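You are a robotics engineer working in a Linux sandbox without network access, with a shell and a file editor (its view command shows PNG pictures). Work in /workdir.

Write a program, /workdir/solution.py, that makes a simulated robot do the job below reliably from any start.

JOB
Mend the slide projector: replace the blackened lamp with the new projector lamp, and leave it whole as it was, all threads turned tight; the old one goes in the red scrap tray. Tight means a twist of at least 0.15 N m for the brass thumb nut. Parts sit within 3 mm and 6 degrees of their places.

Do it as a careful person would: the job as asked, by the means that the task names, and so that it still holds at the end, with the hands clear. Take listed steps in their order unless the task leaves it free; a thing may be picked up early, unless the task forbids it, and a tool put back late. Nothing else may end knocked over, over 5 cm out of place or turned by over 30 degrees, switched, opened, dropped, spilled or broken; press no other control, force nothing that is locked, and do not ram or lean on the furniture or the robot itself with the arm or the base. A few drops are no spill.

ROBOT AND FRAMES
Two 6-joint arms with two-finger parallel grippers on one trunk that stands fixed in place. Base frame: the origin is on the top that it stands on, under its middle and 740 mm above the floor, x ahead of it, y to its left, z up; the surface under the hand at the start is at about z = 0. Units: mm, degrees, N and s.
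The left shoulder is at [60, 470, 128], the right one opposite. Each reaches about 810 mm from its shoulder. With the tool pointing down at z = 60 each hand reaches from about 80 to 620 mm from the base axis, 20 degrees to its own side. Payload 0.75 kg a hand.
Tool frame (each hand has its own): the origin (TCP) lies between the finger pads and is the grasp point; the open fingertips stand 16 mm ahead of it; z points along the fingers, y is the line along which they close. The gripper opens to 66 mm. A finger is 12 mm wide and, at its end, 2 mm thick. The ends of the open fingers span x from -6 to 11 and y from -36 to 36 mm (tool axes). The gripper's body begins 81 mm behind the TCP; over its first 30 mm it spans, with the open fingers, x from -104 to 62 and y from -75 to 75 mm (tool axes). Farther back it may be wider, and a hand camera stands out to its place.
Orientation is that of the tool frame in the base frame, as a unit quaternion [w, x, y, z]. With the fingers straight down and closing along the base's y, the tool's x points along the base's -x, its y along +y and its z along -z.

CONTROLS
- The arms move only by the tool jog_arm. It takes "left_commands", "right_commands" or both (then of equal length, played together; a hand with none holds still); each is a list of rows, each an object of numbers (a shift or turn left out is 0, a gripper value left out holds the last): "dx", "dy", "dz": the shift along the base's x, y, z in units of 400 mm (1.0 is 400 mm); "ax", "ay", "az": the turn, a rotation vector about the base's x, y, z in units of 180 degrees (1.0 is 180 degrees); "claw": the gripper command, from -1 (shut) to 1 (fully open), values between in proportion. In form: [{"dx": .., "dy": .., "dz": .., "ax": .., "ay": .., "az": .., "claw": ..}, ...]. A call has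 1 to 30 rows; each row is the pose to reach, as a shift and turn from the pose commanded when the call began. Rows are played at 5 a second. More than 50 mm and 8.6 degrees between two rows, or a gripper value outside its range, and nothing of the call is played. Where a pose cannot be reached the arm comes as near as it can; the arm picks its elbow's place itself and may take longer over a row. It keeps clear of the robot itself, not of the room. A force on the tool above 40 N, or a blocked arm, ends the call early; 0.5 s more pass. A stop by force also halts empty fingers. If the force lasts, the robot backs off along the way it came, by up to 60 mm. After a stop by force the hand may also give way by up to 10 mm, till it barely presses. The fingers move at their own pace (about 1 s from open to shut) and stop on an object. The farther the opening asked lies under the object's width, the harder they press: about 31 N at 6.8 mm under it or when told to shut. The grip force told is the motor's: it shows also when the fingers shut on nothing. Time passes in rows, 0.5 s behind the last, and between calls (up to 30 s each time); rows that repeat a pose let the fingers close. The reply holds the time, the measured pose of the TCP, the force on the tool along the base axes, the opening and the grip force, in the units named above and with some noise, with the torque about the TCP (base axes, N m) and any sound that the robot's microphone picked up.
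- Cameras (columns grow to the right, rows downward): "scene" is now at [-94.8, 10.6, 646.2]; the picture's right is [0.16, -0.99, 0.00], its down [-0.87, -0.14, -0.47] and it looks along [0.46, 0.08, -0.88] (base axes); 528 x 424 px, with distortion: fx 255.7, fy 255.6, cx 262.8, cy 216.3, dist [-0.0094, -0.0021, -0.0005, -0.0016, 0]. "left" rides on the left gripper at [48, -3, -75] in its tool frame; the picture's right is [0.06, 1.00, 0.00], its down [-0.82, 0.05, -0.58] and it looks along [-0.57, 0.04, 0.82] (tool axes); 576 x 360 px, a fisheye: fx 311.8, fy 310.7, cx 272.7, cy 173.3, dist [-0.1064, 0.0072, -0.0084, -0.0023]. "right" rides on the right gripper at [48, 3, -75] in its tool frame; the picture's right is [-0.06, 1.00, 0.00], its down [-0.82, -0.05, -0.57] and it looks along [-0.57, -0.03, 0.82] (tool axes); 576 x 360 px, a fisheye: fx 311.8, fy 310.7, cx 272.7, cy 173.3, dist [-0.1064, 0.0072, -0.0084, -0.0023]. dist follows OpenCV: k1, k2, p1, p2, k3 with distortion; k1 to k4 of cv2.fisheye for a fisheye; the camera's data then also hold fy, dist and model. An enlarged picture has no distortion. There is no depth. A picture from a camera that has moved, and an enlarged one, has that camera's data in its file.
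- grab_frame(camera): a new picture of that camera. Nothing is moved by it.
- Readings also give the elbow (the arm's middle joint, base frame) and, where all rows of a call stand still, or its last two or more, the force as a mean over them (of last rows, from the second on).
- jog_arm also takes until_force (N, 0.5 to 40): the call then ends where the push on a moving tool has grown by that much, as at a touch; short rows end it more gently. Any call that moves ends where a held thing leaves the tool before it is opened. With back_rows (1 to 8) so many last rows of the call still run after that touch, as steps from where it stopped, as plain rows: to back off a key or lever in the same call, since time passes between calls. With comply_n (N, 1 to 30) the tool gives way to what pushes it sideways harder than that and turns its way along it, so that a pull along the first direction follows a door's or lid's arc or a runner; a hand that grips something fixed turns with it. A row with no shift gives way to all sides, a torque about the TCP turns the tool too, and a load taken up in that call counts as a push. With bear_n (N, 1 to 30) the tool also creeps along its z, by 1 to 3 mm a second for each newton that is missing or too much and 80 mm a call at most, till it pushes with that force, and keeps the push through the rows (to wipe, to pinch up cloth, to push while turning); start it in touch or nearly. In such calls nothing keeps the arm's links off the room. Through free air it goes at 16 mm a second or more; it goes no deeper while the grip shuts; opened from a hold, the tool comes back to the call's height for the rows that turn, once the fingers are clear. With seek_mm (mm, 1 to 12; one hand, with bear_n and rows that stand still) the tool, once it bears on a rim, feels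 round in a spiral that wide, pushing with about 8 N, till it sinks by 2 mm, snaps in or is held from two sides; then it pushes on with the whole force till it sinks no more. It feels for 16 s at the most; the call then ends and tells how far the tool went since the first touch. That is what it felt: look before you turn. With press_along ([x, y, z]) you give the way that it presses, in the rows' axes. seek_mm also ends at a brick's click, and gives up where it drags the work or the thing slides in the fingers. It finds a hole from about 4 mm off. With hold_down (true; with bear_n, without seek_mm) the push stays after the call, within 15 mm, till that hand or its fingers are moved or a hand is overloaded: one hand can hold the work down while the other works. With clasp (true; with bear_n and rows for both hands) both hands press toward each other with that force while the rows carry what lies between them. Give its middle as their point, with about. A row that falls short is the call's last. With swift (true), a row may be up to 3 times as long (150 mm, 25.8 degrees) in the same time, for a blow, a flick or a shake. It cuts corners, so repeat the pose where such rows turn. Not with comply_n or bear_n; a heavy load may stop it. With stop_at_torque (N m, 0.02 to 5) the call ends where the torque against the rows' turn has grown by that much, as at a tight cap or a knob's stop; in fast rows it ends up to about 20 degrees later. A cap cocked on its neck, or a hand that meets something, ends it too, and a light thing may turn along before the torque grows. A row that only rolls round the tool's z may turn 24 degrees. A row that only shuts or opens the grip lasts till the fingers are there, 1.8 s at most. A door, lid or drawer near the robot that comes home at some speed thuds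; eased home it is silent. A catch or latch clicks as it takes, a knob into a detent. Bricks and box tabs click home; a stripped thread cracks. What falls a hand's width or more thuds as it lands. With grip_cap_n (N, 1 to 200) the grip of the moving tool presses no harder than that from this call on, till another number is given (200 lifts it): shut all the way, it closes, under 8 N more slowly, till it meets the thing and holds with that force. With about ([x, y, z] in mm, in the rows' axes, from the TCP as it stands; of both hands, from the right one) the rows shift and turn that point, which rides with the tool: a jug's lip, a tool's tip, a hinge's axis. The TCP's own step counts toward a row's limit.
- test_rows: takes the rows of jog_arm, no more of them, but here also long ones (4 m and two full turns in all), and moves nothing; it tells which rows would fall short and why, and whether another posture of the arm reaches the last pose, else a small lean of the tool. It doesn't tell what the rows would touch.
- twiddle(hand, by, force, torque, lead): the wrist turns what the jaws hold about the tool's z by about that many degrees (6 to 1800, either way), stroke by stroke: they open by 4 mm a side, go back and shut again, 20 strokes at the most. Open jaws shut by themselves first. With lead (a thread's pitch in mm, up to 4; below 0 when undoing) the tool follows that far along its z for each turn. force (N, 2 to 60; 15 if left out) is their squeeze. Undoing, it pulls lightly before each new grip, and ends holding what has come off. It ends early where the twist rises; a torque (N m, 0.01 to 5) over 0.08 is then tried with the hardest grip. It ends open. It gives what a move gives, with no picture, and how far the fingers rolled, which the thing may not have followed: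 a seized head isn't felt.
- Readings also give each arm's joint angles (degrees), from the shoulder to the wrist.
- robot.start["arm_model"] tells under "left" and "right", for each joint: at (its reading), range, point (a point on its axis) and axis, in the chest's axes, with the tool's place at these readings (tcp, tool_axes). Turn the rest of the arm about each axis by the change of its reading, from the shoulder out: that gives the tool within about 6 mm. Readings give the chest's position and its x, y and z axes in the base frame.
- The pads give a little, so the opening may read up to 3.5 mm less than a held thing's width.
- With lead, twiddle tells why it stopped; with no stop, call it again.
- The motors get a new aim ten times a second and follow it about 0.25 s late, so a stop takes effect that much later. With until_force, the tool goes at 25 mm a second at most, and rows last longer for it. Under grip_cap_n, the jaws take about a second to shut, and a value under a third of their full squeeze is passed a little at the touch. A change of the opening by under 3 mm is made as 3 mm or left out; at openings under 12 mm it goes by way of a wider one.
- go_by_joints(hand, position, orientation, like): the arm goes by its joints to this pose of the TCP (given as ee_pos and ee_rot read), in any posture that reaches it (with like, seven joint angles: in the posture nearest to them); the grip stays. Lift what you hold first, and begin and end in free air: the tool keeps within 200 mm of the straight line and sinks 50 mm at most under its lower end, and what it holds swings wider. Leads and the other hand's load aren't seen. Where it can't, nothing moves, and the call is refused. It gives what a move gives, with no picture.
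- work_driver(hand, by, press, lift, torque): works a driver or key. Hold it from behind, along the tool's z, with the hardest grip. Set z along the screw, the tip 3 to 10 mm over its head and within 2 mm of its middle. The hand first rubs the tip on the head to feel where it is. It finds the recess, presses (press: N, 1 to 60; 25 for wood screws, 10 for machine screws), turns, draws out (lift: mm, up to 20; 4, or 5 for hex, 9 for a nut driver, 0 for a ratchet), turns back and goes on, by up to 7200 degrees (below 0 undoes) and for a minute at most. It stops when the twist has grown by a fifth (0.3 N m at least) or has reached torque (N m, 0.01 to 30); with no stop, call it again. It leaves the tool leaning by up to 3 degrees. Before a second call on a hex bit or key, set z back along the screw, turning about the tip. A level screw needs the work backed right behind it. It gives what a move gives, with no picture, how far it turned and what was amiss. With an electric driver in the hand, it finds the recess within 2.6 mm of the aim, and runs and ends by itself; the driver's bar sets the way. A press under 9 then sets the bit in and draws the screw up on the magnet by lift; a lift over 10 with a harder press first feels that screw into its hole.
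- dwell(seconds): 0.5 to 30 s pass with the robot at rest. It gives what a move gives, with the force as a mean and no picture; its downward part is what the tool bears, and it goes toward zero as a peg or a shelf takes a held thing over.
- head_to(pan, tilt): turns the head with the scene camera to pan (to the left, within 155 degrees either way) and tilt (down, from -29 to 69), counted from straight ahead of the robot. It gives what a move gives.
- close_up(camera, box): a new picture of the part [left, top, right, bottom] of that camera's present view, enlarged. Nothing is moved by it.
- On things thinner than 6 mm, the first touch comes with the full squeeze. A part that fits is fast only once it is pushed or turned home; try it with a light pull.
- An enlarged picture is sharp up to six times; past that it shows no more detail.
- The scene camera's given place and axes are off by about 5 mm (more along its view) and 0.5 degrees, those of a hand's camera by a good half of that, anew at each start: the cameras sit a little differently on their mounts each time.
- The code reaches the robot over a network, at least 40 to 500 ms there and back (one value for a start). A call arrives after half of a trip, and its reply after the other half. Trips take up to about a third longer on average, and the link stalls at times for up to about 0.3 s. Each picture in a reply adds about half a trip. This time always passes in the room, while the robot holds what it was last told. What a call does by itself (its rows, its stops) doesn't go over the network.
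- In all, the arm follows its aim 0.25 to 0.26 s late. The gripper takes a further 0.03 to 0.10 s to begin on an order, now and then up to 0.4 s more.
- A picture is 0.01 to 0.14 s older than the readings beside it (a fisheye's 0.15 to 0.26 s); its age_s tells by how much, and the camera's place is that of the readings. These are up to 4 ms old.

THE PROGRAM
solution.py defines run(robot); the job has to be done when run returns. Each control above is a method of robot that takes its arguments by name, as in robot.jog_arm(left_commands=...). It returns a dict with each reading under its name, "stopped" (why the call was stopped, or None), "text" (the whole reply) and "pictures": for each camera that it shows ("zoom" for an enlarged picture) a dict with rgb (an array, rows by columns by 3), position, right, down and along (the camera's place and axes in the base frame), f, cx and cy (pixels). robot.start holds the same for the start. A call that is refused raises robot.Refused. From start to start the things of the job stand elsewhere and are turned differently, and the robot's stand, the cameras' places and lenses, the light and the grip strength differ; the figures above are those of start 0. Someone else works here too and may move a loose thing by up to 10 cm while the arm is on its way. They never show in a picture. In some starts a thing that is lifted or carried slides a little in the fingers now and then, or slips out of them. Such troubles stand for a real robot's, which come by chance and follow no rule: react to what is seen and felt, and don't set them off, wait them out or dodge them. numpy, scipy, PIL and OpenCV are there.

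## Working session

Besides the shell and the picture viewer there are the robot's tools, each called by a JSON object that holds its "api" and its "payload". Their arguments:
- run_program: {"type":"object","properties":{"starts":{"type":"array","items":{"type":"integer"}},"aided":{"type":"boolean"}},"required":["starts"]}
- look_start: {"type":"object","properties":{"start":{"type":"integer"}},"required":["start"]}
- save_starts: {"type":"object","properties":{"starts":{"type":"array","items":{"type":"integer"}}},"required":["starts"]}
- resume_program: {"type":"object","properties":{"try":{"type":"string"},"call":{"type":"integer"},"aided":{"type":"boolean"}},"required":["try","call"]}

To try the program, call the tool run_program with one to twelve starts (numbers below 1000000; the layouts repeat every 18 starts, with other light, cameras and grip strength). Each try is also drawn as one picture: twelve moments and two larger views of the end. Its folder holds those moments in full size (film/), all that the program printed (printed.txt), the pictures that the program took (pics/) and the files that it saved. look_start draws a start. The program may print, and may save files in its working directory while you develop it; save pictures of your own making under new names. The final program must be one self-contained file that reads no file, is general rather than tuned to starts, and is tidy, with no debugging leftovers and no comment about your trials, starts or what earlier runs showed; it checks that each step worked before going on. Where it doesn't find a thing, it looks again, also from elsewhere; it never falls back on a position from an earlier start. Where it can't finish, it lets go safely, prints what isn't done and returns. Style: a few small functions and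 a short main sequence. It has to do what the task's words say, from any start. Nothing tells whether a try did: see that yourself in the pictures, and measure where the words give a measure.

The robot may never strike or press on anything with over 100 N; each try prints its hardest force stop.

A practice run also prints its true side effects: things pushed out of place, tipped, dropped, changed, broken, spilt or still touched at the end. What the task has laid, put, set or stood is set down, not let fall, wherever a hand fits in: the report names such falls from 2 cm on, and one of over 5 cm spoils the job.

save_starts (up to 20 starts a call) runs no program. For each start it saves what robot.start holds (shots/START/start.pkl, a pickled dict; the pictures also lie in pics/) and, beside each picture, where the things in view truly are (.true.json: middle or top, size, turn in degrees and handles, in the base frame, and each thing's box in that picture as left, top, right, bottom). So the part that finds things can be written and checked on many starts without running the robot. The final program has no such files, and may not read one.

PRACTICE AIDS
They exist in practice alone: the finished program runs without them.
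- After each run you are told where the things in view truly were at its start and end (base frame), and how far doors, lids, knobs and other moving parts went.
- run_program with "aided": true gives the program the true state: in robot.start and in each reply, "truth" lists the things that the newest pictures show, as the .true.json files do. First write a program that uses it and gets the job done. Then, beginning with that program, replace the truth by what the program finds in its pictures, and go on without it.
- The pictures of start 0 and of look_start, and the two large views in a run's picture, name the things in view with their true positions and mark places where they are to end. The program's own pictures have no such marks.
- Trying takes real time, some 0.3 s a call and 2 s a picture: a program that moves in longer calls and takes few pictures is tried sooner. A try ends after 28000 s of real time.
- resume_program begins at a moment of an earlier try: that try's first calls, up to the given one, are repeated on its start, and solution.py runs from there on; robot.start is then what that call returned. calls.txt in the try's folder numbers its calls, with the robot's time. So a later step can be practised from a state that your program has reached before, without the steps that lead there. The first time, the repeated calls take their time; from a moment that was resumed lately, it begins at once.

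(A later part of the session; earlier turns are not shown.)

View /workdir/pics/a.png

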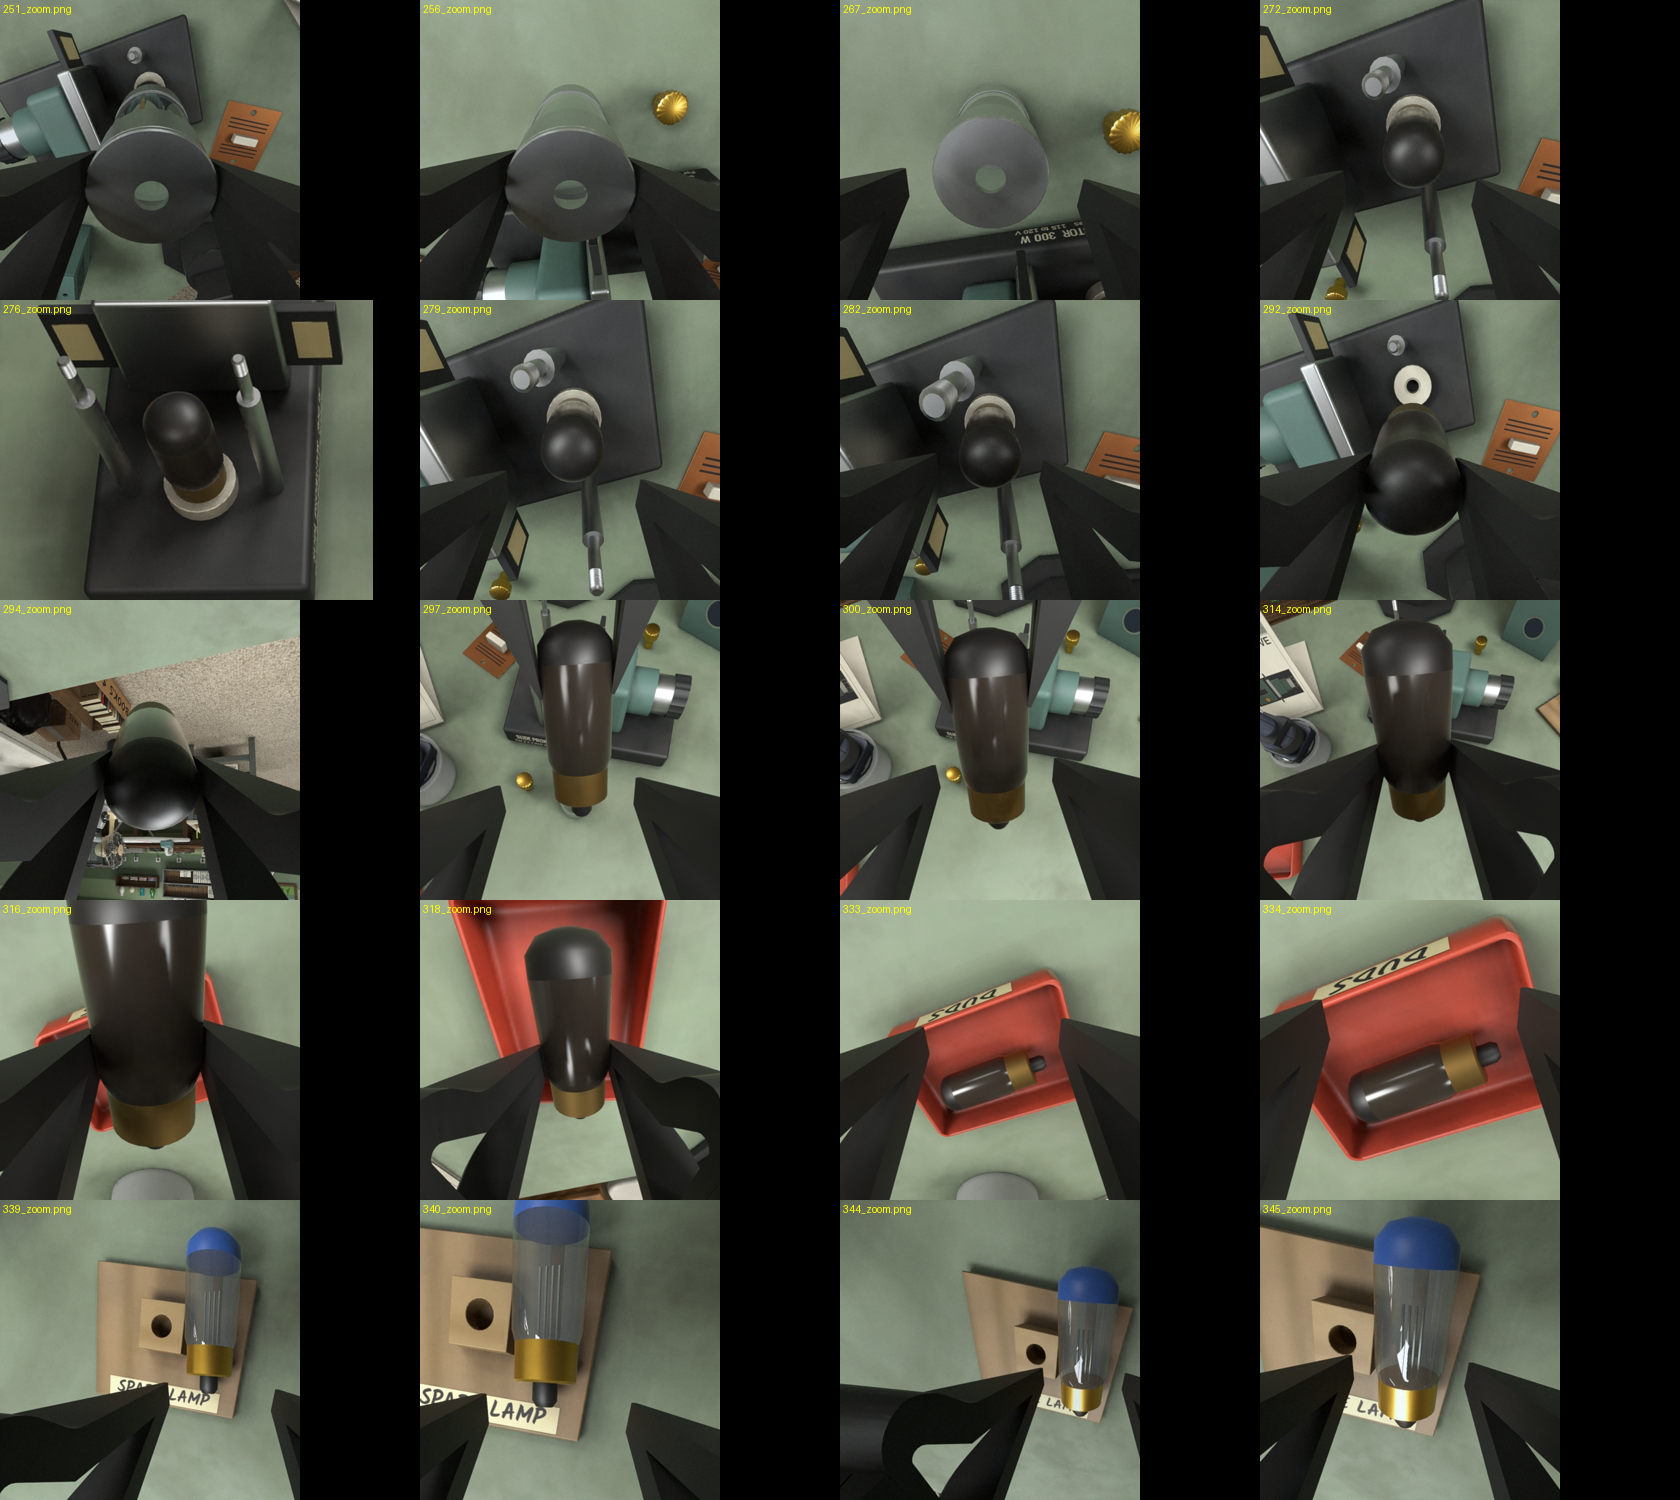

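```bash
cd /workdir && grep -n "^def put(" -A48 solution.py; grep -n "^def scrap" -A30 solution.py; grep -n "^def check" -A16 solution.py; grep -n "^def let_go" -A16 solution.py; grep -n "lose(" solution.py; awk '$1>=262 && $1<=292' runs/048_start500013/calls.txt | tr '\n' ';'; for n in 314 316 318 333 334; do cat runs/048_start500013/pics/${n}_zoom.json; echo; done
```

```text
1641:def put(bench, arm, places, beyond=16):
1642-    """Set what the arm holds down at the first of the places that has room."""
1643-    thing = arm.held
1644-    place, qs = best_place(bench, arm, thing, thing.T, places)
1645-    swing(bench, arm, qs[-1])
1646-    bench.look(arm, thing, 1.)
1647-    tool = place @ inv(thing.T)
1648-    arm.go(raised(tool, 14), 10)
1649-    arm.adapt()
1650-    arm.feel(tool, -UP, 3, beyond)
1651-    arm.go(raised(arm.now(), -0.5))
1652-    let_go(arm, None)
1653-    thing.T = thing.settled(thing.T)
1654-
1655-
1656-def check(bench, arm, thing, doubt):
1657-    """Measure a thing on the table; search for it if it is not about where it should be."""
1658-    if bench.look(arm, thing, doubt) < SURE:
1659-        find(bench, thing, arm)
1660-
1661-
1662-def look_over(bench, arm, thing):
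1663-    rest(bench, bench.other(arm))
1664-    peer(bench, arm, thing.middle(), 230)
1665-    check(bench, arm, thing, 8.)
1666-
1667-
1668-def touching(thing, T):
1669-    """That pose, raised or lowered till the thing touches the level 0."""
1670-    return raised(T, -apply(T, thing.corners)[:, 2].min())
1671-
1672-
1673-def leaning(lamp, in_hand, lean, turn=270):
1674-    """The pose of a lamp that touches the level 0, its top raised by that angle and the jaws level."""
1675-    return touching(lamp, spin(1, 90 - lean) @ spin(2, turn - bearing(in_hand[1])))
1676-
1677-
1678-def laid(bench, thing):
1679-    """How a held thing can be left on the table."""
1680-    if thing in (bench.old, bench.new) and by_top(thing):
1681-        return leaning(thing, thing.T, 33)
1682-    if thing is bench.baffle and thing.T[2, 2] > -0.5:
1683-        return touching(thing, spin(1, 32) @ spin(2, -bearing(thing.T[2])))
1684-    return thing.rests[0 if thing.T[2, 2] < -0.5 else -1]
1685-
1686-
1687-def next_arm(bench, thing):
1688-    """The arm that should take a thing from the table."""
1689-    if thing is bench.old:
1828:def scrap(bench, arm):
1829-    """Lay the held lamp in the tray, leaning if it is held by its top, and look where it comes to rest."""
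1830-    lamp, tray = arm.held, bench.tray
1831-    look_over(bench, arm, tray)
1832-    put(bench, arm, tray_places(bench, lamp, lamp.T, LEANS if by_top(lamp) else (0,)), 6)
1833-    look_over(bench, arm, tray)
1834-    check(bench, arm, lamp, 14.)
1835-
1836-
1837-def in_tray(bench, thing):
1838-    return thing.on is None and np.all(np.abs(apply(inv(bench.tray.now()), thing.middle())) < (55, 40, 40))
1839-
1840-
1841-# ---------------------------------------------------------------- fitting parts
1842-
1843-def seat_pose(bench, part, turn, height=0.):
1844-    """The tool's pose when the part in its hand is so high over its seat."""
1845-    return raised(bench.projector.now(), height) @ part.seat @ spin(2, turn) @ inv(part.T)
1846-
1847-
1848-def work_in(bench, arm, goal):
1849-    """Feel down to goal; if the held part catches, slide it about under a light push. Tells whether it got there."""
1850-    short = arm.feel(goal, -UP, 3.5, 2, 3)
1851-    for angle in (0, 180, 90, 270, 45, 225, 135, 315):
1852-        if short < 1.5:
1853-            break
1854-        arm.go(pose(3 * (bench.projector.now() @ spin(2, angle))[:3, 0]) @ raised(goal, short - 3.5), 1.2)
1855-        short = arm.now()[2, 3] - goal[2, 3]
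1856-    return short < 1.5
1857-
1858-
1656:def check(bench, arm, thing, doubt):
1657-    """Measure a thing on the table; search for it if it is not about where it should be."""
1658-    if bench.look(arm, thing, doubt) < SURE:
1659-        find(bench, thing, arm)
1660-
1661-
1662-def look_over(bench, arm, thing):
1663-    rest(bench, bench.other(arm))
1664-    peer(bench, arm, thing.middle(), 230)
1665-    check(bench, arm, thing, 8.)
1666-
1667-
1668-def touching(thing, T):
1669-    """That pose, raised or lowered till the thing touches the level 0."""
1670-    return raised(T, -apply(T, thing.corners)[:, 2].min())
1671-
1672-
1623:def let_go(arm, onto):
1624-    thing = arm.release(onto)
1625-    arm.jaws(arm.span + GAP)
1626-    arm.go(backed(arm.now(), 40), 12)
1627-    return thing
1628-
1629-
1630-def best_place(bench, arm, thing, in_hand, places):
1631-    """The first place with room, and the postures at it and over it."""
1632-    def rate(place):
1633-        tool = place @ inv(in_hand)
1634-        down = rate_path(bench, arm, [tool, raised(tool, 45)], skip=[thing], width=arm.span if arm.held else 32)
1635-        if down and down[0] > -4:
1636-            away = rate_path(bench, arm, [tool, backed(tool, 60)], (arm.span if arm.held else 32) + GAP, [thing])
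1637-            return away and (min(down[0], away[0]), down[1])
1638-    return choose(places, rate, 'put the %s down' % thing.name)
1639-
610:    return grid[(np.isclose(grid, low) | np.isclose(grid, high)).any(1)]
758:def lose(thing):
940:            lose(self.release(None))
1178:                lose(projector)
1186:                lose(t)
1955:        lose(nut)
262 352.7 s jog_arm;263 353.9 s jog_arm;264 353.9 s close_up;265 354.8 s jog_arm;266 355.6 s jog_arm;267 356.4 s jog_arm;268 357.4 s jog_arm;269 358.1 s jog_arm;270 358.9 s jog_arm;271 359.7 s jog_arm;272 360.7 s jog_arm;273 361.5 s jog_arm;274 362.4 s jog_arm;275 364.0 s jog_arm;276 366.1 s go_by_joints;277 366.1 s close_up;278 368.6 s go_by_joints;279 368.6 s close_up;280 371.2 s go_by_joints;281 371.2 s close_up;282 372.7 s jog_arm;283 373.7 s jog_arm;284 374.4 s jog_arm;285 375.2 s jog_arm;286 376.1 s jog_arm;287 377.3 s jog_arm;288 378.3 s jog_arm;289 379.6 s jog_arm;290 380.4 s jog_arm;291 381.1 s jog_arm;292 382.9 s jog_arm;{"position": [284.4, -39.1, 373.5], "right": [0.9308, 0.3595, -0.0661], "down": [0.3395, -0.9173, -0.2082], "along": [-0.1355, 0.1713, -0.9759], "f": 359.2, "cx": 303.3, "cy": 349.1, "age_s": 0.185}
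{"position": [26.1, -324.9, 216.9], "right": [-0.9975, -0.0604, 0.0379], "down": [-0.027, 0.8117, 0.5835], "along": [-0.066, 0.581, -0.8113], "f": 557.1, "cx": 293.5, "cy": 358.3, "age_s": 0.186}
{"position": [62.5, -197.0, 142.9], "right": [0.3643, -0.9313, -0.0054], "down": [-0.7496, -0.2966, 0.5917], "along": [-0.5527, -0.2114, -0.8061], "f": 344.0, "cx": 304.7, "cy": 346.3, "age_s": 0.208}
{"position": [28.7, -327.5, 212.2], "right": [-0.998, -0.0519, 0.0345], "down": [-0.0216, 0.8081, 0.5887], "along": [-0.0584, 0.5868, -0.8077], "f": 556.6, "cx": 300.9, "cy": 359.6, "age_s": 0.187}
{"position": [28.7, -327.5, 212.2], "right": [-0.9981, -0.051, 0.0345], "down": [-0.021, 0.8083, 0.5885], "along": [-0.0579, 0.5866, -0.8078], "f": 807.2, "cx": 321.1, "cy": 360.4, "age_s": 0.194}
```

```bash
cd /workdir && sed -n 915,985p solution.py; awk '$1>=292 && $1<=312' runs/048_start500013/calls.txt | tr '\n' ';'; echo; grep -n "^def find_again" -A25 solution.py;  grep -n "^def find(" -A35 solution.py
```

```text
        q = min(self.chain.postures(goal), key=lambda q: abs(q[3]), default=None) if near is None else near
        q = None if q is None else self.joints_for(goal, q)
        if q is None or any(np.abs(q - bad).max() <= 12 for bad in self.barred):
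            return None
        roomy = np.all(np.abs(q - self.chain.range.T).min(0) > (8, 2, 6, 8, 1.5, 8)) and abs(q[4]) > 14
        return q if roomy and (near is None or np.abs(q - near).max() < 70) else None

    def postures(self, goals):
        """The same for poses that the tool passes one after the other; None unless it reaches all."""
        qs = []
        for goal in goals:
            qs.append(self.posture(goal, qs[-1] if qs else None))
            if qs[-1] is None:
                return None
        return np.array(qs)

    # -- moving

    def call(self, name, aim, **arguments):
        """A move to a new commanded pose. Tells whether a twist that was asked for has ended it."""
        reply = getattr(self.robot, name)(**arguments)
        self.take_in(reply)
        self.snapped, stopped = 'snap' in reply['text'], reply['stopped']
        self.aim = self.chain.tool(self.q + self.lag(self.q, self.load(), 0)) if stopped else aim
        if self.held and self.width < self.span - 5:
            lose(self.release(None))
        if stopped and 'stop_at_torque' not in arguments:
            raise Trouble('the %s arm was stopped: %s' % (self.side, stopped))
        return bool(stopped)

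    def aimed(self):
        """The joint angles of the commanded pose."""
        return self.chain.near(self.aim, self.q)

    def rows(self, steps, width=None, **options):
        """Play shifts and turns of the commanded pose; the jaws get their order with the first."""
        rows = [dict(zip(('dx', 'dy', 'dz', 'ax', 'ay', 'az'), (s / np.repeat((400, 180), 3)).tolist())) for s in steps]
        if width is not None:
            rows[0]['claw'] = float(np.clip(width / 33 - 1, -1, 1))
        return self.call('jog_arm', moved(self.aim, steps[-1]), **{self.side + '_commands': rows}, **options)

    def jaws(self, width, **options):
        self.rows([np.zeros(6)], width, **options)

    def go(self, goal, pace=25.):
        """Straight to goal, `pace` mm a row, allowing for the joints' friction."""
        start, end = self.q, self.joints_for(goal, self.q)
        if end is None or np.abs(end - start).max() > 100:
            raise Trouble('the %s arm does not reach' % self.side)
        self.slid = np.sign(end - start) * (np.abs(end - start) > 0.06)
        back, ahead, wanted = (self.lag(end, self.load(), sign) for sign in (-1, 1, self.slid))
        lead = np.where(self.slid, wanted, np.clip(self.aimed() - start, back, np.maximum(ahead, back)))
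        way = gap(self.aim, self.chain.tool(end + lead))
        n = int(np.clip(np.ceil(max(norm(way[:3]) / pace, norm(way[3:]) / 6)), 1, 30))
        slack = gap(self.aim, self.chain.tool(start + lead)) * (n > 1) * (norm(self.aimed() - start - lead) < 3)
        self.rows([slack + (way - slack) * (i + 1) / n for i in range(n)])

    def adapt(self):
        """After a move through free air: learn how far the joints that were to move trail their aim."""
        self.lag.learn(self.q, self.load(), self.slid, self.aimed() - self.q)

    def settle(self, goal, within=0.6, point=TIPS, tries=5):
        """Go on correcting till that point of the tool is within so many mm of its place."""
        for _ in range(tries):
            if norm((apply(self.now(), point) - apply(goal, point)) @ goal[:3, :3] * (1, 1, 0.4)) < within:
                break
            self.go(goal)
            self.adapt()

    def feel(self, goal, way, give, beyond=0., step=2.5):
        """Step along `way` to goal and beyond, till something keeps the tool `give` mm behind.
292 382.9 s jog_arm;293 384.5 s jog_arm;294 386.7 s go_by_joints;295 386.8 s close_up;296 386.9 s close_up;297 388.2 s go_by_joints;298 390.9 s go_by_joints;299 393.6 s jog_arm;300 396.1 s go_by_joints;301 396.2 s close_up;302 396.4 s close_up;303 398.0 s jog_arm;304 400.0 s go_by_joints;305 400.1 s close_up;306 400.2 s close_up;307 401.1 s jog_arm;308 401.8 s jog_arm;309 402.6 s jog_arm;310 403.6 s jog_arm;311 404.5 s jog_arm;312 405.3 s jog_arm;
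1447:def find_again(bench, thing):
1448-    """Find a thing that fell or was moved: back on its seat, caught above it, or on the table."""
1449-    last = thing.middle()
1450-    on_table = thing.resting(last, bearing(thing.now()[:, 0]), thing.rests[0])
1451-    if thing.seat is not None and norm((last - apply(bench.projector.now() @ thing.seat, thing.centre))[:2]) < 60:
1452-        thing.on, thing.T = bench.projector, thing.seat
1453-        draw_back(bench)
1454-        for height in (0, *thing.mouths):
1455-            thing.T = raised(thing.seat, height)
1456-            with suppress(Trouble):
1457-                return bench.sight(bench.head, thing)
1458-    thing.on, thing.T = None, on_table
1459-    find(bench, thing)
1460-
1461-
1462-def calibrate(bench, arm):
1463-    """Look at the projector from several sides, to learn where hand and camera truly are."""
1464-    arm.jaws(30)
1465-    bench.sight_fingers(arm)
1466-    arm.jaws(66)
1467-    views = [((0, 30), 0, 290, 7.), ((80, 50), 0, 220, 5.), ((0, 30), 24, 220, 3.),
1468-             ((-80, -50), 0, 220, 3.), ((130, -130, 0), 0, 220, 3.)]
1469-    for rolls, least, far, doubt in views:
1470-        peer(bench, arm, apply(bench.projector.now(), (20, 0, 130)), far, rolls, least)
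1471-        bench.sight(arm, doubt=doubt, radius=0.4 * far)
1472-    rest(bench, arm)
1424:def find(bench, thing, arm=None):
1425-    """Find a thing that is on the table: from where the hand is, from the head, and then from elsewhere."""
1426-    near = thing.middle() if thing.T is not None else None
1427-    if arm and not arm.held and bench.spot(arm, thing, near):
1428-        return
1429-    empty = [arm for arm in bench.arms if not arm.held]
1430-    for aside in (empty, bench.arms):
1431-        for arm in aside:
1432-            rest(bench, arm)
1433-        if bench.spot(bench.head, thing):
1434-            return
1435-    places = [t.middle() for t in (thing, bench.board, bench.projector) if t.T is not None]
1436-    places += [np.array([x, y, 0.]) for x in (300, 120) for y in (-250, 250)]
1437-    for place, rolls in product(places, ((0, -40, 40), (100, -100, 140, -140))):
1438-        arm = nearest_arm(bench, place)
1439-        with suppress(Trouble):
1440-            rest(bench, bench.other(arm))
1441-            peer(bench, arm, place * (1, 1, 0), 300, rolls)
1442-            if not arm.held and bench.spot(arm, thing):
1443-                return
1444-    raise Trouble('the %s is not to be found' % thing.name)
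1445-
1446-
1447-def find_again(bench, thing):
1448-    """Find a thing that fell or was moved: back on its seat, caught above it, or on the table."""
1449-    last = thing.middle()
1450-    on_table = thing.resting(last, bearing(thing.now()[:, 0]), thing.rests[0])
1451-    if thing.seat is not None and norm((last - apply(bench.projector.now() @ thing.seat, thing.centre))[:2]) < 60:
1452-        thing.on, thing.T = bench.projector, thing.seat
1453-        draw_back(bench)
1454-        for height in (0, *thing.mouths):
1455-            thing.T = raised(thing.seat, height)
1456-            with suppress(Trouble):
1457-                return bench.sight(bench.head, thing)
1458-    thing.on, thing.T = None, on_table
1459-    find(bench, thing)
```

{"api": "run_program", "payload": {"starts": [500014,500015,500016,500017,500018,500019,500020,500021,600012,600013,600014,600015], "aided": false}}

```text
start 500014: the program ran to its end; ended at 613 s after 440 calls; force stops 0; side effects: pj lamp broken; picture: runs/049_start500014/film.png
truly, at the start (base frame, mm): slide projector middle [189.0, -67.0, 87.0], turned 69.0 degrees; lamp hood middle [166.0, -128.0, 107.0], turned 69.0 degrees; new projector lamp middle [203.0, 292.0, 24.0], turned 88.0 degrees; brass thumb nut middle [202.0, -142.0, 178.0], turned 69.0 degrees; brass thumb nut middle [131.0, -115.0, 178.0], turned 69.0 degrees; scrap top [224.0, -307.0, 4.0], turned 59.0 degrees; red scrap tray middle [224.0, -307.0, 15.0], turned 59.0 degrees; spare lamp parts board middle [202.0, 247.0, 11.0], turned 107.0 degrees
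truly, at the end (base frame, mm): slide projector middle [189.0, -67.0, 87.0], turned 69.0 degrees; lamp chimney middle [20.0, -120.0, 50.0], turned 93.0 degrees; copper heat baffle middle [398.0, -202.0, 9.0], turned 35.0 degrees; lamp hood middle [-150.0, -55.0, 47.0], turned 115.0 degrees; brass thumb nut middle [98.0, -243.0, 16.0], turned 119.0 degrees; brass thumb nut middle [19.0, -202.0, 16.0], turned 156.0 degrees; blackened lamp middle [210.0, -310.0, 20.0], turned 10.0 degrees; scrap top [224.0, -307.0, 4.0], turned 59.0 degrees; red scrap tray middle [224.0, -307.0, 15.0], turned 59.0 degrees; toaster browning dial middle [320.0, -732.0, 38.0], turned to 100.0 degrees (shut 0.0, open 250.0); spare lamp parts board middle [201.0, 247.0, 11.0], turned 107.0 degrees; toaster cancel button middle [380.0, -735.0, 38.0], slid to -0.0 (shut 0.0, open 2.0); toaster lever middle [350.0, -841.0, 126.0], slid to -0.0 (shut 0.0, open 76.0)
truly, parts that move: toaster browning dial turns from 0 (shut) to 250 (open) degrees: 100 at the start, 100 to 100 on the way, 100 at the end; toaster cancel button slides from 0 (shut) to 2 (open) mm: -0 at the start, -0 to -0 on the way, -0 at the end; toaster lever slides from 0 (shut) to 76 (open) mm: -0 at the start, -0 to -0 on the way, -0 at the end
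Trouble: the hood is not where it should be
Trouble: the heat baffle is not where it should be
Trouble: the new lamp is not where it should be
Trouble: the new lamp is not to be found
Trouble: the new lamp is not to be found
Trouble: the new lamp is not to be found
Trouble: the new lamp is not to be found
Not done: fit the new lamp, fit the chimney, fit the heat baffle, fit the hood, fit the thumb nut, fit the thumb nut, draw back

start 500015: the program ran to its end; ended at 1046 s after 770 calls; force stops 0; side effects: none; picture: runs/049_start500015/film.png
truly, at the start (base frame, mm): slide projector middle [253.0, 118.0, 87.0], turned 13.0 degrees; lamp hood middle [189.0, 103.0, 107.0], turned 13.0 degrees; new projector lamp middle [335.0, 381.0, 16.0], turned -60.0 degrees; brass thumb nut middle [197.0, 66.0, 178.0], turned 13.0 degrees; brass thumb nut middle [180.0, 140.0, 178.0], turned 13.0 degrees; scrap top [61.0, -152.0, 4.0], turned 82.0 degrees; spare lamp parts board middle [433.0, 258.0, 11.0], turned 56.0 degrees
truly, at the end (base frame, mm): slide projector middle [253.0, 118.0, 87.0], turned 13.0 degrees; lamp chimney middle [76.0, 102.0, 50.0], turned -93.0 degrees; copper heat baffle middle [56.0, 245.0, 9.0], turned -5.0 degrees; lamp hood middle [296.0, 561.0, 73.0], turned 104.0 degrees; new projector lamp middle [295.0, -28.0, 44.0], turned 83.0 degrees; brass thumb nut middle [135.0, 242.0, 16.0], turned 87.0 degrees; brass thumb nut middle [236.0, 264.0, 16.0], turned 104.0 degrees; blackened lamp middle [59.0, -157.0, 20.0], turned -7.0 degrees; scrap top [61.0, -151.0, 4.0], turned 82.0 degrees; spare lamp parts board middle [433.0, 258.0, 11.0], turned 56.0 degrees
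truly, parts that move: toaster browning dial turns from 0 (shut) to 250 (open) degrees: 100 at the start, 100 to 100 on the way, 100 at the end; toaster cancel button slides from 0 (shut) to 2 (open) mm: -0 at the start, -0 to -0 on the way, -0 at the end
Trouble: the new lamp is not to be found
Trouble: the new lamp is not to be found
Trouble: the new lamp is not to be found
Trouble: the new lamp is not to be found
Trouble: the new lamp is not to be found
Not done: fit the new lamp, fit the chimney, fit the heat baffle, fit the hood, fit the thumb nut, fit the thumb nut, draw back

start 500016: the program ran to its end; ended at 886 s after 650 calls; force stops 0; side effects: none; picture: runs/049_start500016/film.png
truly, at the start (base frame, mm): slide projector middle [181.0, -22.0, 87.0], turned 84.0 degrees; lamp hood middle [174.0, -88.0, 107.0], turned 84.0 degrees; new projector lamp middle [109.0, 261.0, 24.0], turned -17.0 degrees; brass thumb nut middle [212.0, -92.0, 178.0], turned 84.0 degrees; brass thumb nut middle [137.0, -84.0, 178.0], turned 84.0 degrees; scrap top [155.0, -295.0, 4.0], turned 56.0 degrees; red scrap tray middle [155.0, -295.0, 15.0], turned 56.0 degrees; spare lamp parts board middle [80.0, 252.0, 11.0], turned 65.0 degrees
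truly, at the end (base frame, mm): slide projector middle [182.0, -22.0, 87.0], turned 84.0 degrees; lamp hood middle [175.0, -87.0, 106.0], turned 84.0 degrees; new projector lamp middle [174.0, -88.0, 79.0], turned 161.0 degrees; brass thumb nut middle [212.0, -92.0, 178.0], turned 121.0 degrees; brass thumb nut middle [137.0, -84.0, 178.0], turned 121.0 degrees; blackened lamp middle [150.0, -299.0, 20.0], turned 116.0 degrees; scrap top [155.0, -295.0, 4.0], turned 56.0 degrees; toaster browning dial middle [270.0, -682.0, 38.0], turned to 100.0 degrees (shut 0.0, open 250.0); toaster cancel button middle [330.0, -685.0, 38.0], slid to -0.0 (shut 0.0, open 2.0); toaster lever middle [300.0, -791.0, 126.0], slid to -0.0 (shut 0.0, open 76.0); red scrap tray middle [155.0, -295.0, 15.0], turned 56.0 degrees; toaster middle [300.0, -822.0, 95.0], turned 180.0 degrees; spare lamp parts board middle [80.0, 252.0, 11.0], turned 65.0 degrees
truly, parts that move: toaster browning dial turns from 0 (shut) to 250 (open) degrees: 100 at the start, 100 to 100 on the way, 100 at the end; toaster cancel button slides from 0 (shut) to 2 (open) mm: -0 at the start, -0 to -0 on the way, -0 at the end; toaster lever slides from 0 (shut) to 76 (open) mm: -0 at the start, -0 to -0 on the way, -0 at the end
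Done.

start 500017: the program ran to its end; ended at 1238 s after 696 calls; force stops 0; side effects: none; picture: runs/049_start500017/film.png
truly, at the start (base frame, mm): slide projector middle [215.0, 105.0, 87.0], turned 19.0 degrees; lamp hood middle [152.0, 84.0, 107.0], turned 19.0 degrees; new projector lamp middle [417.0, 273.0, 24.0], turned 12.0 degrees; brass thumb nut middle [164.0, 48.0, 178.0], turned 19.0 degrees; brass thumb nut middle [140.0, 120.0, 178.0], turned 19.0 degrees; scrap top [20.0, -179.0, 4.0], turned 42.0 degrees; spare lamp parts board middle [467.0, 273.0, 11.0], turned 43.0 degrees
truly, at the end (base frame, mm): slide projector middle [215.0, 105.0, 87.0], turned 19.0 degrees; lamp hood middle [153.0, 83.0, 106.0], turned 18.0 degrees; new projector lamp middle [152.0, 84.0, 79.0], turned 103.0 degrees; brass thumb nut middle [164.0, 48.0, 178.0], turned 19.0 degrees; brass thumb nut middle [140.0, 120.0, 178.0], turned 64.0 degrees; blackened lamp middle [9.0, -163.0, 20.0], turned 132.0 degrees; scrap top [20.0, -178.0, 4.0], turned 42.0 degrees; spare lamp parts board middle [467.0, 273.0, 11.0], turned 43.0 degrees
Done.

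start 500018: the program ran to its end; ended at 900 s after 660 calls; force stops 0; side effects: none; picture: runs/049_start500018/film.png
truly, at the start (base frame, mm): slide projector middle [216.0, 128.0, 87.0], turned 2.0 degrees; lamp hood middle [150.0, 125.0, 107.0], turned 2.0 degrees; new projector lamp middle [428.0, 285.0, 24.0], turned -30.0 degrees; brass thumb nut middle [151.0, 87.0, 178.0], turned 2.0 degrees; brass thumb nut middle [148.0, 163.0, 178.0], turned 2.0 degrees; scrap top [31.0, -219.0, 4.0], turned 9.0 degrees; spare lamp parts board middle [459.0, 251.0, 11.0], turned 24.0 degrees
truly, at the end (base frame, mm): slide projector middle [216.0, 127.0, 87.0], turned 2.0 degrees; lamp hood middle [150.0, 124.0, 106.0], turned 2.0 degrees; new projector lamp middle [150.0, 125.0, 79.0], turned 61.0 degrees; brass thumb nut middle [151.0, 87.0, 178.0], turned 44.0 degrees; brass thumb nut middle [148.0, 163.0, 178.0], turned 43.0 degrees; blackened lamp middle [35.0, -215.0, 20.0], turned 100.0 degrees; scrap top [32.0, -218.0, 4.0], turned 9.0 degrees; spare lamp parts board middle [459.0, 251.0, 11.0], turned 24.0 degrees
truly, parts that move: toaster browning dial turns from 0 (shut) to 250 (open) degrees: 100 at the start, 100 to 100 on the way, 100 at the end; toaster cancel button slides from 0 (shut) to 2 (open) mm: -0 at the start, -0 to -0 on the way, -0 at the end
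Done.

start 500019: the program ran to its end; ended at 955 s after 663 calls; force stops 2, the hardest at 40 N; side effects: pj scrap was pushed out of place; picture: runs/049_start500019/film.png
truly, at the start (base frame, mm): slide projector middle [219.0, 84.0, 87.0], turned -117.0 degrees; lamp hood middle [249.0, 143.0, 107.0], turned -117.0 degrees; new projector lamp middle [268.0, -227.0, 24.0], turned -141.0 degrees; brass thumb nut middle [215.0, 160.0, 178.0], turned -117.0 degrees; brass thumb nut middle [283.0, 126.0, 178.0], turned -117.0 degrees; scrap top [332.0, 326.0, 4.0], turned -62.0 degrees; red scrap tray middle [332.0, 326.0, 15.0], turned -62.0 degrees; spare lamp parts board middle [301.0, -228.0, 11.0], turned -59.0 degrees; projector leaflet middle [612.0, 389.0, 133.0], turned -83.0 degrees
truly, at the end (base frame, mm): slide projector middle [309.0, 169.0, 87.0], turned -106.0 degrees; lamp hood middle [327.0, 233.0, 107.0], turned -106.0 degrees; brass thumb nut middle [104.0, 181.0, 16.0], turned -62.0 degrees; brass thumb nut middle [364.0, 223.0, 178.0], turned -86.0 degrees; blackened lamp middle [380.0, 397.0, 20.0], turned -144.0 degrees; scrap top [347.0, 391.0, 4.0], turned -51.0 degrees; red scrap tray middle [347.0, 391.0, 15.0], turned -51.0 degrees; spare lamp parts board middle [301.0, -228.0, 11.0], turned -59.0 degrees; projector leaflet middle [612.0, 389.0, 133.0], turned -83.0 degrees; toaster browning dial middle [130.0, 732.0, 38.0], turned to 100.0 degrees (shut 0.0, open 250.0)
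truly, parts that move: toaster browning dial turns from 0 (shut) to 250 (open) degrees: 100 at the start, 100 to 100 on the way, 100 at the end; toaster cancel button slides from 0 (shut) to 2 (open) mm: -0 at the start, -0 to -0 on the way, -0 at the end; toaster lever slides from 0 (shut) to 76 (open) mm: -0 at the start, -0 to -0 on the way, -0 at the end
Trouble: the thumb nut is not where it should be
Trouble: the left arm was stopped: stopped (left hand): the force on the tool passed its limit at 40 N (the readings are from after the stop); the commanded pose is now the measured one
Trouble: the left arm was stopped: stopped (left hand): the force on the tool passed its limit at 40 N (the readings are from after the stop); the commanded pose is now the measured one
Trouble: the thumb nut is not to be found
Trouble: the thumb nut is not to be found
Not done: fit the thumb nut, fit the thumb nut, draw back

start 500020: the program ran to its end; ended at 1005 s after 699 calls; force stops 0; side effects: none; picture: runs/049_start500020/film.png
truly, at the start (base frame, mm): slide projector middle [199.0, -66.0, 87.0], turned -49.0 degrees; lamp hood middle [155.0, -16.0, 107.0], turned -49.0 degrees; new projector lamp middle [103.0, -280.0, 24.0], turned -77.0 degrees; brass thumb nut middle [127.0, -41.0, 178.0], turned -49.0 degrees; brass thumb nut middle [184.0, 9.0, 178.0], turned -49.0 degrees; scrap top [51.0, 254.0, 4.0], turned -85.0 degrees; projector leaflet middle [389.0, 338.0, 133.0], turned -93.0 degrees; spare lamp parts board middle [111.0, -311.0, 11.0], turned -114.0 degrees; red scrap tray middle [51.0, 254.0, 15.0], turned -85.0 degrees
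truly, at the end (base frame, mm): slide projector middle [197.0, -67.0, 87.0], turned -48.0 degrees; lamp hood middle [152.0, -19.0, 106.0], turned -48.0 degrees; new projector lamp middle [153.0, -18.0, 79.0], turned -159.0 degrees; brass thumb nut middle [125.0, -43.0, 178.0], turned -46.0 degrees; brass thumb nut middle [181.0, 8.0, 178.0], turned -23.0 degrees; blackened lamp middle [61.0, 252.0, 20.0], turned 6.0 degrees; scrap top [51.0, 254.0, 4.0], turned -85.0 degrees; projector leaflet middle [389.0, 338.0, 133.0], turned -93.0 degrees; spare lamp parts board middle [112.0, -312.0, 11.0], turned -115.0 degrees
truly, parts that move: toaster browning dial turns from 0 (shut) to 250 (open) degrees: 100 at the start, 100 to 100 on the way, 100 at the end; toaster cancel button slides from 0 (shut) to 2 (open) mm: -0 at the start, -0 to -0 on the way, -0 at the end
Done.

start 500021: the program ran to its end; ended at 790 s after 640 calls; force stops 0; side effects: none; picture: runs/049_start500021/film.png
truly, at the start (base frame, mm): slide projector middle [160.0, 110.0, 87.0], turned -81.0 degrees; lamp hood middle [150.0, 176.0, 107.0], turned -81.0 degrees; new projector lamp middle [177.0, -152.0, 16.0], turned -74.0 degrees; brass thumb nut middle [112.0, 170.0, 178.0], turned -81.0 degrees; brass thumb nut middle [187.0, 181.0, 178.0], turned -81.0 degrees; scrap top [226.0, 348.0, 4.0], turned -114.0 degrees; red scrap tray middle [226.0, 348.0, 15.0], turned -114.0 degrees; spare lamp parts board middle [233.0, -308.0, 11.0], turned -79.0 degrees; projector leaflet middle [550.0, 386.0, 133.0], turned -98.0 degrees
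truly, at the end (base frame, mm): slide projector middle [160.0, 110.0, 87.0], turned -82.0 degrees; lamp hood middle [151.0, 175.0, 107.0], turned -82.0 degrees; new projector lamp middle [151.0, 176.0, 79.0], turned -14.0 degrees; brass thumb nut middle [-5.0, 178.0, 16.0], turned -28.0 degrees; brass thumb nut middle [426.0, 292.0, 12.0], turned 30.0 degrees; blackened lamp middle [226.0, 335.0, 20.0], turned 144.0 degrees; scrap top [226.0, 348.0, 4.0], turned -114.0 degrees; red scrap tray middle [226.0, 348.0, 15.0], turned -114.0 degrees; spare lamp parts board middle [233.0, -308.0, 11.0], turned -79.0 degrees; projector leaflet middle [550.0, 386.0, 133.0], turned -98.0 degrees
truly, parts that move: toaster browning dial turns from 0 (shut) to 250 (open) degrees: 100 at the start, 100 to 100 on the way, 100 at the end
Trouble: the chimney is not where it should be
Trouble: the thumb nut is not where it should be
Trouble: the thumb nut does not get into the hand
Trouble: the thumb nut does not get into the hand
Trouble: the thumb nut does not get into the hand
Trouble: the thumb nut does not get into the hand
Not done: fit the thumb nut, fit the thumb nut, draw back

start 600012: the program ran to its end; ended at 873 s after 678 calls; force stops 0; side effects: none; picture: runs/049_start600012/film.png
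truly, at the start (base frame, mm): slide projector middle [149.0, 99.0, 87.0], turned -87.0 degrees; lamp hood middle [146.0, 164.0, 107.0], turned -87.0 degrees; new projector lamp middle [234.0, -230.0, 24.0], turned -48.0 degrees; brass thumb nut middle [108.0, 163.0, 178.0], turned -87.0 degrees; brass thumb nut middle [184.0, 166.0, 178.0], turned -87.0 degrees; scrap top [260.0, 330.0, 4.0], turned -104.0 degrees; red scrap tray middle [260.0, 330.0, 15.0], turned -104.0 degrees; spare lamp parts board middle [268.0, -240.0, 11.0], turned -69.0 degrees; projector leaflet middle [563.0, 394.0, 133.0], turned -96.0 degrees
truly, at the end (base frame, mm): slide projector middle [149.0, 98.0, 87.0], turned -87.0 degrees; lamp hood middle [147.0, 164.0, 106.0], turned -87.0 degrees; new projector lamp middle [146.0, 164.0, 79.0], turned -33.0 degrees; brass thumb nut middle [108.0, 162.0, 178.0], turned -51.0 degrees; brass thumb nut middle [184.0, 166.0, 178.0], turned -44.0 degrees; blackened lamp middle [259.0, 330.0, 20.0], turned 151.0 degrees; scrap top [260.0, 329.0, 4.0], turned -104.0 degrees; red scrap tray middle [260.0, 329.0, 15.0], turned -104.0 degrees; projector leaflet middle [563.0, 394.0, 133.0], turned -96.0 degrees; spare lamp parts board middle [268.0, -240.0, 11.0], turned -69.0 degrees
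truly, parts that move: toaster browning dial turns from 0 (shut) to 250 (open) degrees: 100 at the start, 100 to 100 on the way, 100 at the end; toaster cancel button slides from 0 (shut) to 2 (open) mm: -0 at the start, -0 to -0 on the way, -0 at the end
Trouble: the thumb nut is not where it should be
Done.

start 600013: the program ran to its end; ended at 1034 s after 600 calls; force stops 0; side effects: none; picture: runs/049_start600013/film.png
truly, at the start (base frame, mm): slide projector middle [185.0, 13.0, 87.0], turned -84.0 degrees; lamp hood middle [179.0, 79.0, 107.0], turned -84.0 degrees; new projector lamp middle [196.0, -228.0, 24.0], turned -127.0 degrees; brass thumb nut middle [141.0, 75.0, 178.0], turned -84.0 degrees; brass thumb nut middle [217.0, 83.0, 178.0], turned -84.0 degrees; scrap top [173.0, 290.0, 4.0], turned -111.0 degrees; red scrap tray middle [173.0, 290.0, 15.0], turned -111.0 degrees; spare lamp parts board middle [169.0, -263.0, 11.0], turned -74.0 degrees; projector leaflet middle [555.0, 399.0, 133.0], turned -96.0 degrees
truly, at the end (base frame, mm): slide projector middle [185.0, 13.0, 87.0], turned -84.0 degrees; lamp hood middle [178.0, 78.0, 106.0], turned -84.0 degrees; new projector lamp middle [179.0, 79.0, 79.0], turned -4.0 degrees; brass thumb nut middle [141.0, 75.0, 178.0], turned -43.0 degrees; brass thumb nut middle [217.0, 83.0, 178.0], turned -41.0 degrees; blackened lamp middle [163.0, 298.0, 20.0], turned 145.0 degrees; scrap top [173.0, 290.0, 4.0], turned -111.0 degrees; projector leaflet middle [555.0, 399.0, 133.0], turned -96.0 degrees; red scrap tray middle [173.0, 290.0, 15.0], turned -111.0 degrees; spare lamp parts board middle [169.0, -263.0, 11.0], turned -74.0 degrees; toaster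 browning dial middle [80.0, 732.0, 38.0], turned to 100.0 degrees (shut 0.0, open 250.0)
truly, parts that move: toaster browning dial turns from 0 (shut) to 250 (open) degrees: 100 at the start, 100 to 100 on the way, 100 at the end; toaster cancel button slides from 0 (shut) to 2 (open) mm: -0 at the start, -0 to -0 on the way, -0 at the end
Done.

start 600014: the program ran to its end; ended at 1017 s after 668 calls; force stops 0; side effects: none; picture: runs/049_start600014/film.png
truly, at the start (base frame, mm): slide projector middle [246.0, 37.0, 87.0], turned -114.0 degrees; lamp hood middle [273.0, 97.0, 107.0], turned -114.0 degrees; new projector lamp middle [270.0, -278.0, 24.0], turned 91.0 degrees; brass thumb nut middle [239.0, 113.0, 178.0], turned -114.0 degrees; brass thumb nut middle [308.0, 81.0, 178.0], turned -114.0 degrees; scrap top [224.0, 345.0, 4.0], turned -68.0 degrees; red scrap tray middle [224.0, 345.0, 15.0], turned -68.0 degrees; spare lamp parts board middle [233.0, -244.0, 11.0], turned -77.0 degrees; projector leaflet middle [543.0, 413.0, 133.0], turned -89.0 degrees
truly, at the end (base frame, mm): slide projector middle [246.0, 37.0, 87.0], turned -114.0 degrees; lamp hood middle [272.0, 96.0, 106.0], turned -114.0 degrees; brass thumb nut middle [239.0, 113.0, 178.0], turned -37.0 degrees; brass thumb nut middle [308.0, 81.0, 178.0], turned -71.0 degrees; blackened lamp middle [224.0, 350.0, 20.0], turned -28.0 degrees; scrap top [224.0, 345.0, 4.0], turned -68.0 degrees; red scrap tray middle [224.0, 345.0, 15.0], turned -68.0 degrees; projector leaflet middle [543.0, 413.0, 133.0], turned -89.0 degrees; spare lamp parts board middle [233.0, -244.0, 11.0], turned -77.0 degrees
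truly, parts that move: toaster browning dial turns from 0 (shut) to 250 (open) degrees: 100 at the start, 100 to 100 on the way, 100 at the end
Done.

start 600015: the program ran to its end; ended at 648 s after 538 calls; force stops 0; side effects: none; picture: runs/049_start600015/film.png
truly, at the start (base frame, mm): slide projector middle [161.0, 0.0, 87.0], turned -79.0 degrees; lamp hood middle [149.0, 65.0, 107.0], turned -79.0 degrees; new projector lamp middle [92.0, -307.0, 24.0], turned -164.0 degrees; brass thumb nut middle [111.0, 58.0, 178.0], turned -79.0 degrees; brass thumb nut middle [186.0, 72.0, 178.0], turned -79.0 degrees; scrap top [70.0, 252.0, 4.0], turned -116.0 degrees; projector leaflet middle [407.0, 361.0, 133.0], turned -88.0 degrees; red scrap tray middle [70.0, 252.0, 15.0], turned -116.0 degrees; spare lamp parts board middle [117.0, -282.0, 11.0], turned -102.0 degrees
truly, at the end (base frame, mm): slide projector middle [161.0, 0.0, 87.0], turned -79.0 degrees; lamp chimney middle [149.0, 64.0, 84.0], turned -39.0 degrees; copper heat baffle middle [149.0, 65.0, 147.0], turned -79.0 degrees; lamp hood middle [-115.0, 179.0, 73.0], turned -122.0 degrees; new projector lamp middle [149.0, 65.0, 79.0], turned -20.0 degrees; brass thumb nut middle [186.0, 218.0, 16.0], turned 15.0 degrees; brass thumb nut middle [3.0, 118.0, 16.0], turned -39.0 degrees; blackened lamp middle [70.0, 261.0, 20.0], turned -58.0 degrees; scrap top [70.0, 252.0, 4.0], turned -116.0 degrees; projector leaflet middle [407.0, 361.0, 133.0], turned -88.0 degrees; spare lamp parts board middle [117.0, -282.0, 11.0], turned -102.0 degrees
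Trouble: the hood is not where it should be
Trouble: there is no room to fit the hood
Trouble: there is no room to fit the hood
Trouble: there is no room to fit the hood
Trouble: there is no room to fit the hood
Not done: fit the hood, fit the thumb nut, fit the thumb nut, draw back
```

View /workdir/runs/049_start500014/film.png

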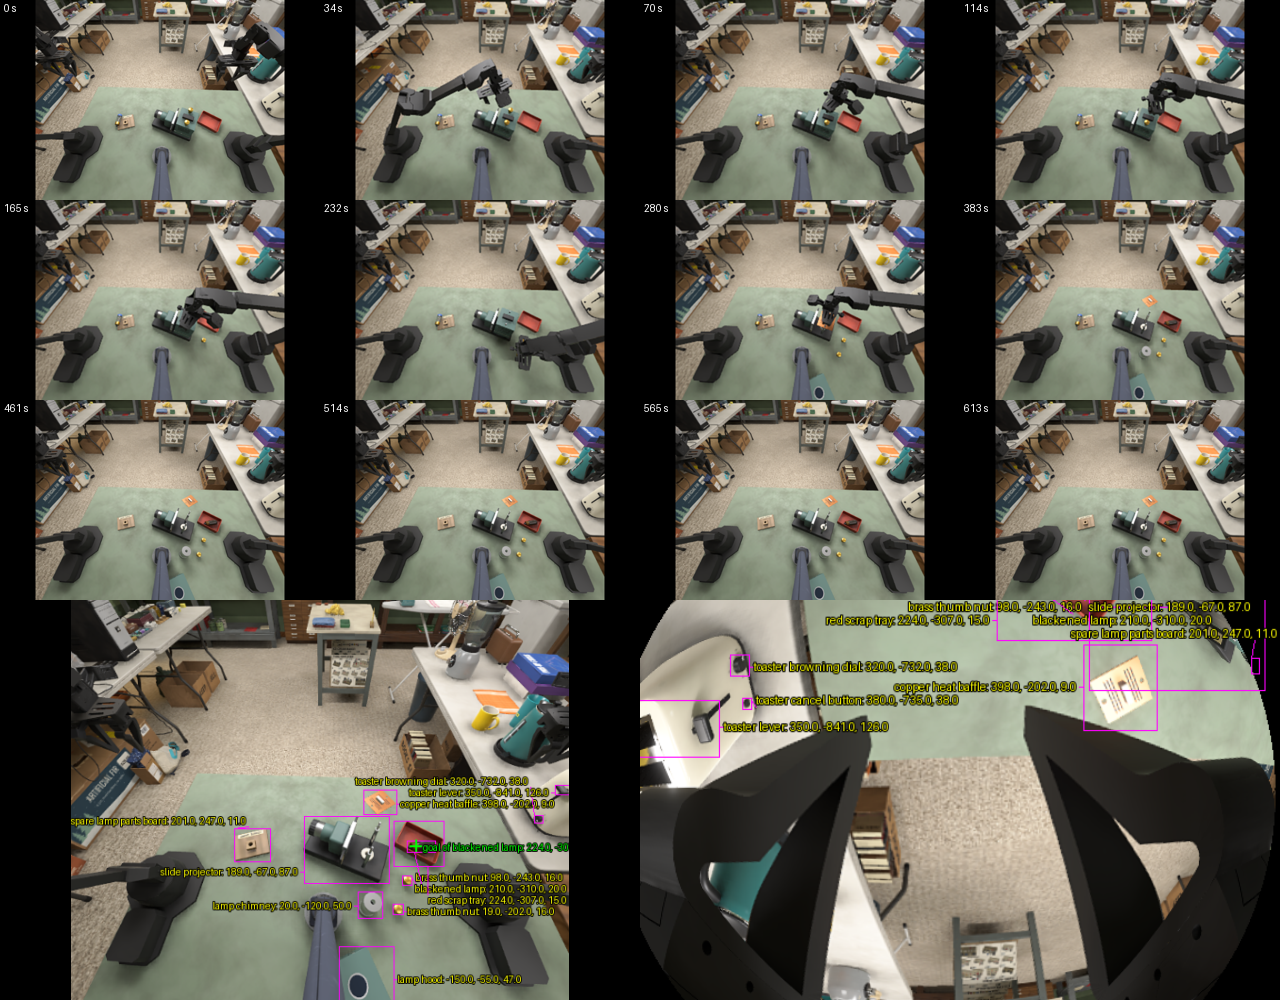

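```bash
cd /workdir && wc -l src/* && ls && cat mk.py
```

```text
  162 src/a_geom.py
  309 src/b_fit.py
   60 src/c_kin.py
  218 src/d_shapes.py
  319 src/e_arm.py
  239 src/f_bench.py
  188 src/g_moves.py
  522 src/h_handle.py
  121 src/i_main.py
 2138 total
batool.py
dev.py
e1.py
e2.py
ed.py
exp_common.py
fake.py
fake2.py
final_048.py
fits.py
lg.sh
mk.py
mkdrop.sh
mkexp.sh
mkres.py
mont.py
o1.txt
o2.txt
off.py
old
pics
runs
sheet.py
shots
solution.py
src
src_024
src_029
src_034
src_038
src_041
src_042
src_046
start0
sum.sh
t1.py
t10.py
t11.py
t12.py
t13.py
t14.py
t2.py
t3.py
t4.py
t5.py
t6.py
t7.py
t8.py
t9.py
tw.sh
unused.py
x1.py
x2.py
x3.py
x4.py
x5.py
x6.py
xdrop.py
xw.py
zdev.py
"""mk.py [key=value ...] [from=RUN:STEP] [x=extra.py] -> solution.py with the development wrapper;  mk.py final"""
import sys,glob,pickle,base64,zlib
src=''.join(open(f).read() for f in sorted(glob.glob('/workdir/src/[a-y]_*.py')))
if sys.argv[1:]==['final']: open('/workdir/solution.py','w').write(src); sys.exit()
opt={}; extra=''
for a in sys.argv[1:]:
    k,v=a.split('=')
    if k=='from':
        run,step=v.split(':'); n,st=pickle.load(open(glob.glob(f'/workdir/runs/{run}*/states.pkl')[0],'rb'))[int(step)]
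        opt.update(state=base64.b64encode(zlib.compress(pickle.dumps(st))).decode(),first=int(step)+1,calls=n); print('resume',glob.glob(f'/workdir/runs/{run}*')[0],'call',n)
    elif k=='x': extra=open(v).read()
    else: opt[k]=int(v)
open('/workdir/solution.py','w').write(src+extra+'\nOPT=%r\n'%opt+open('/workdir/zdev.py').read())
```

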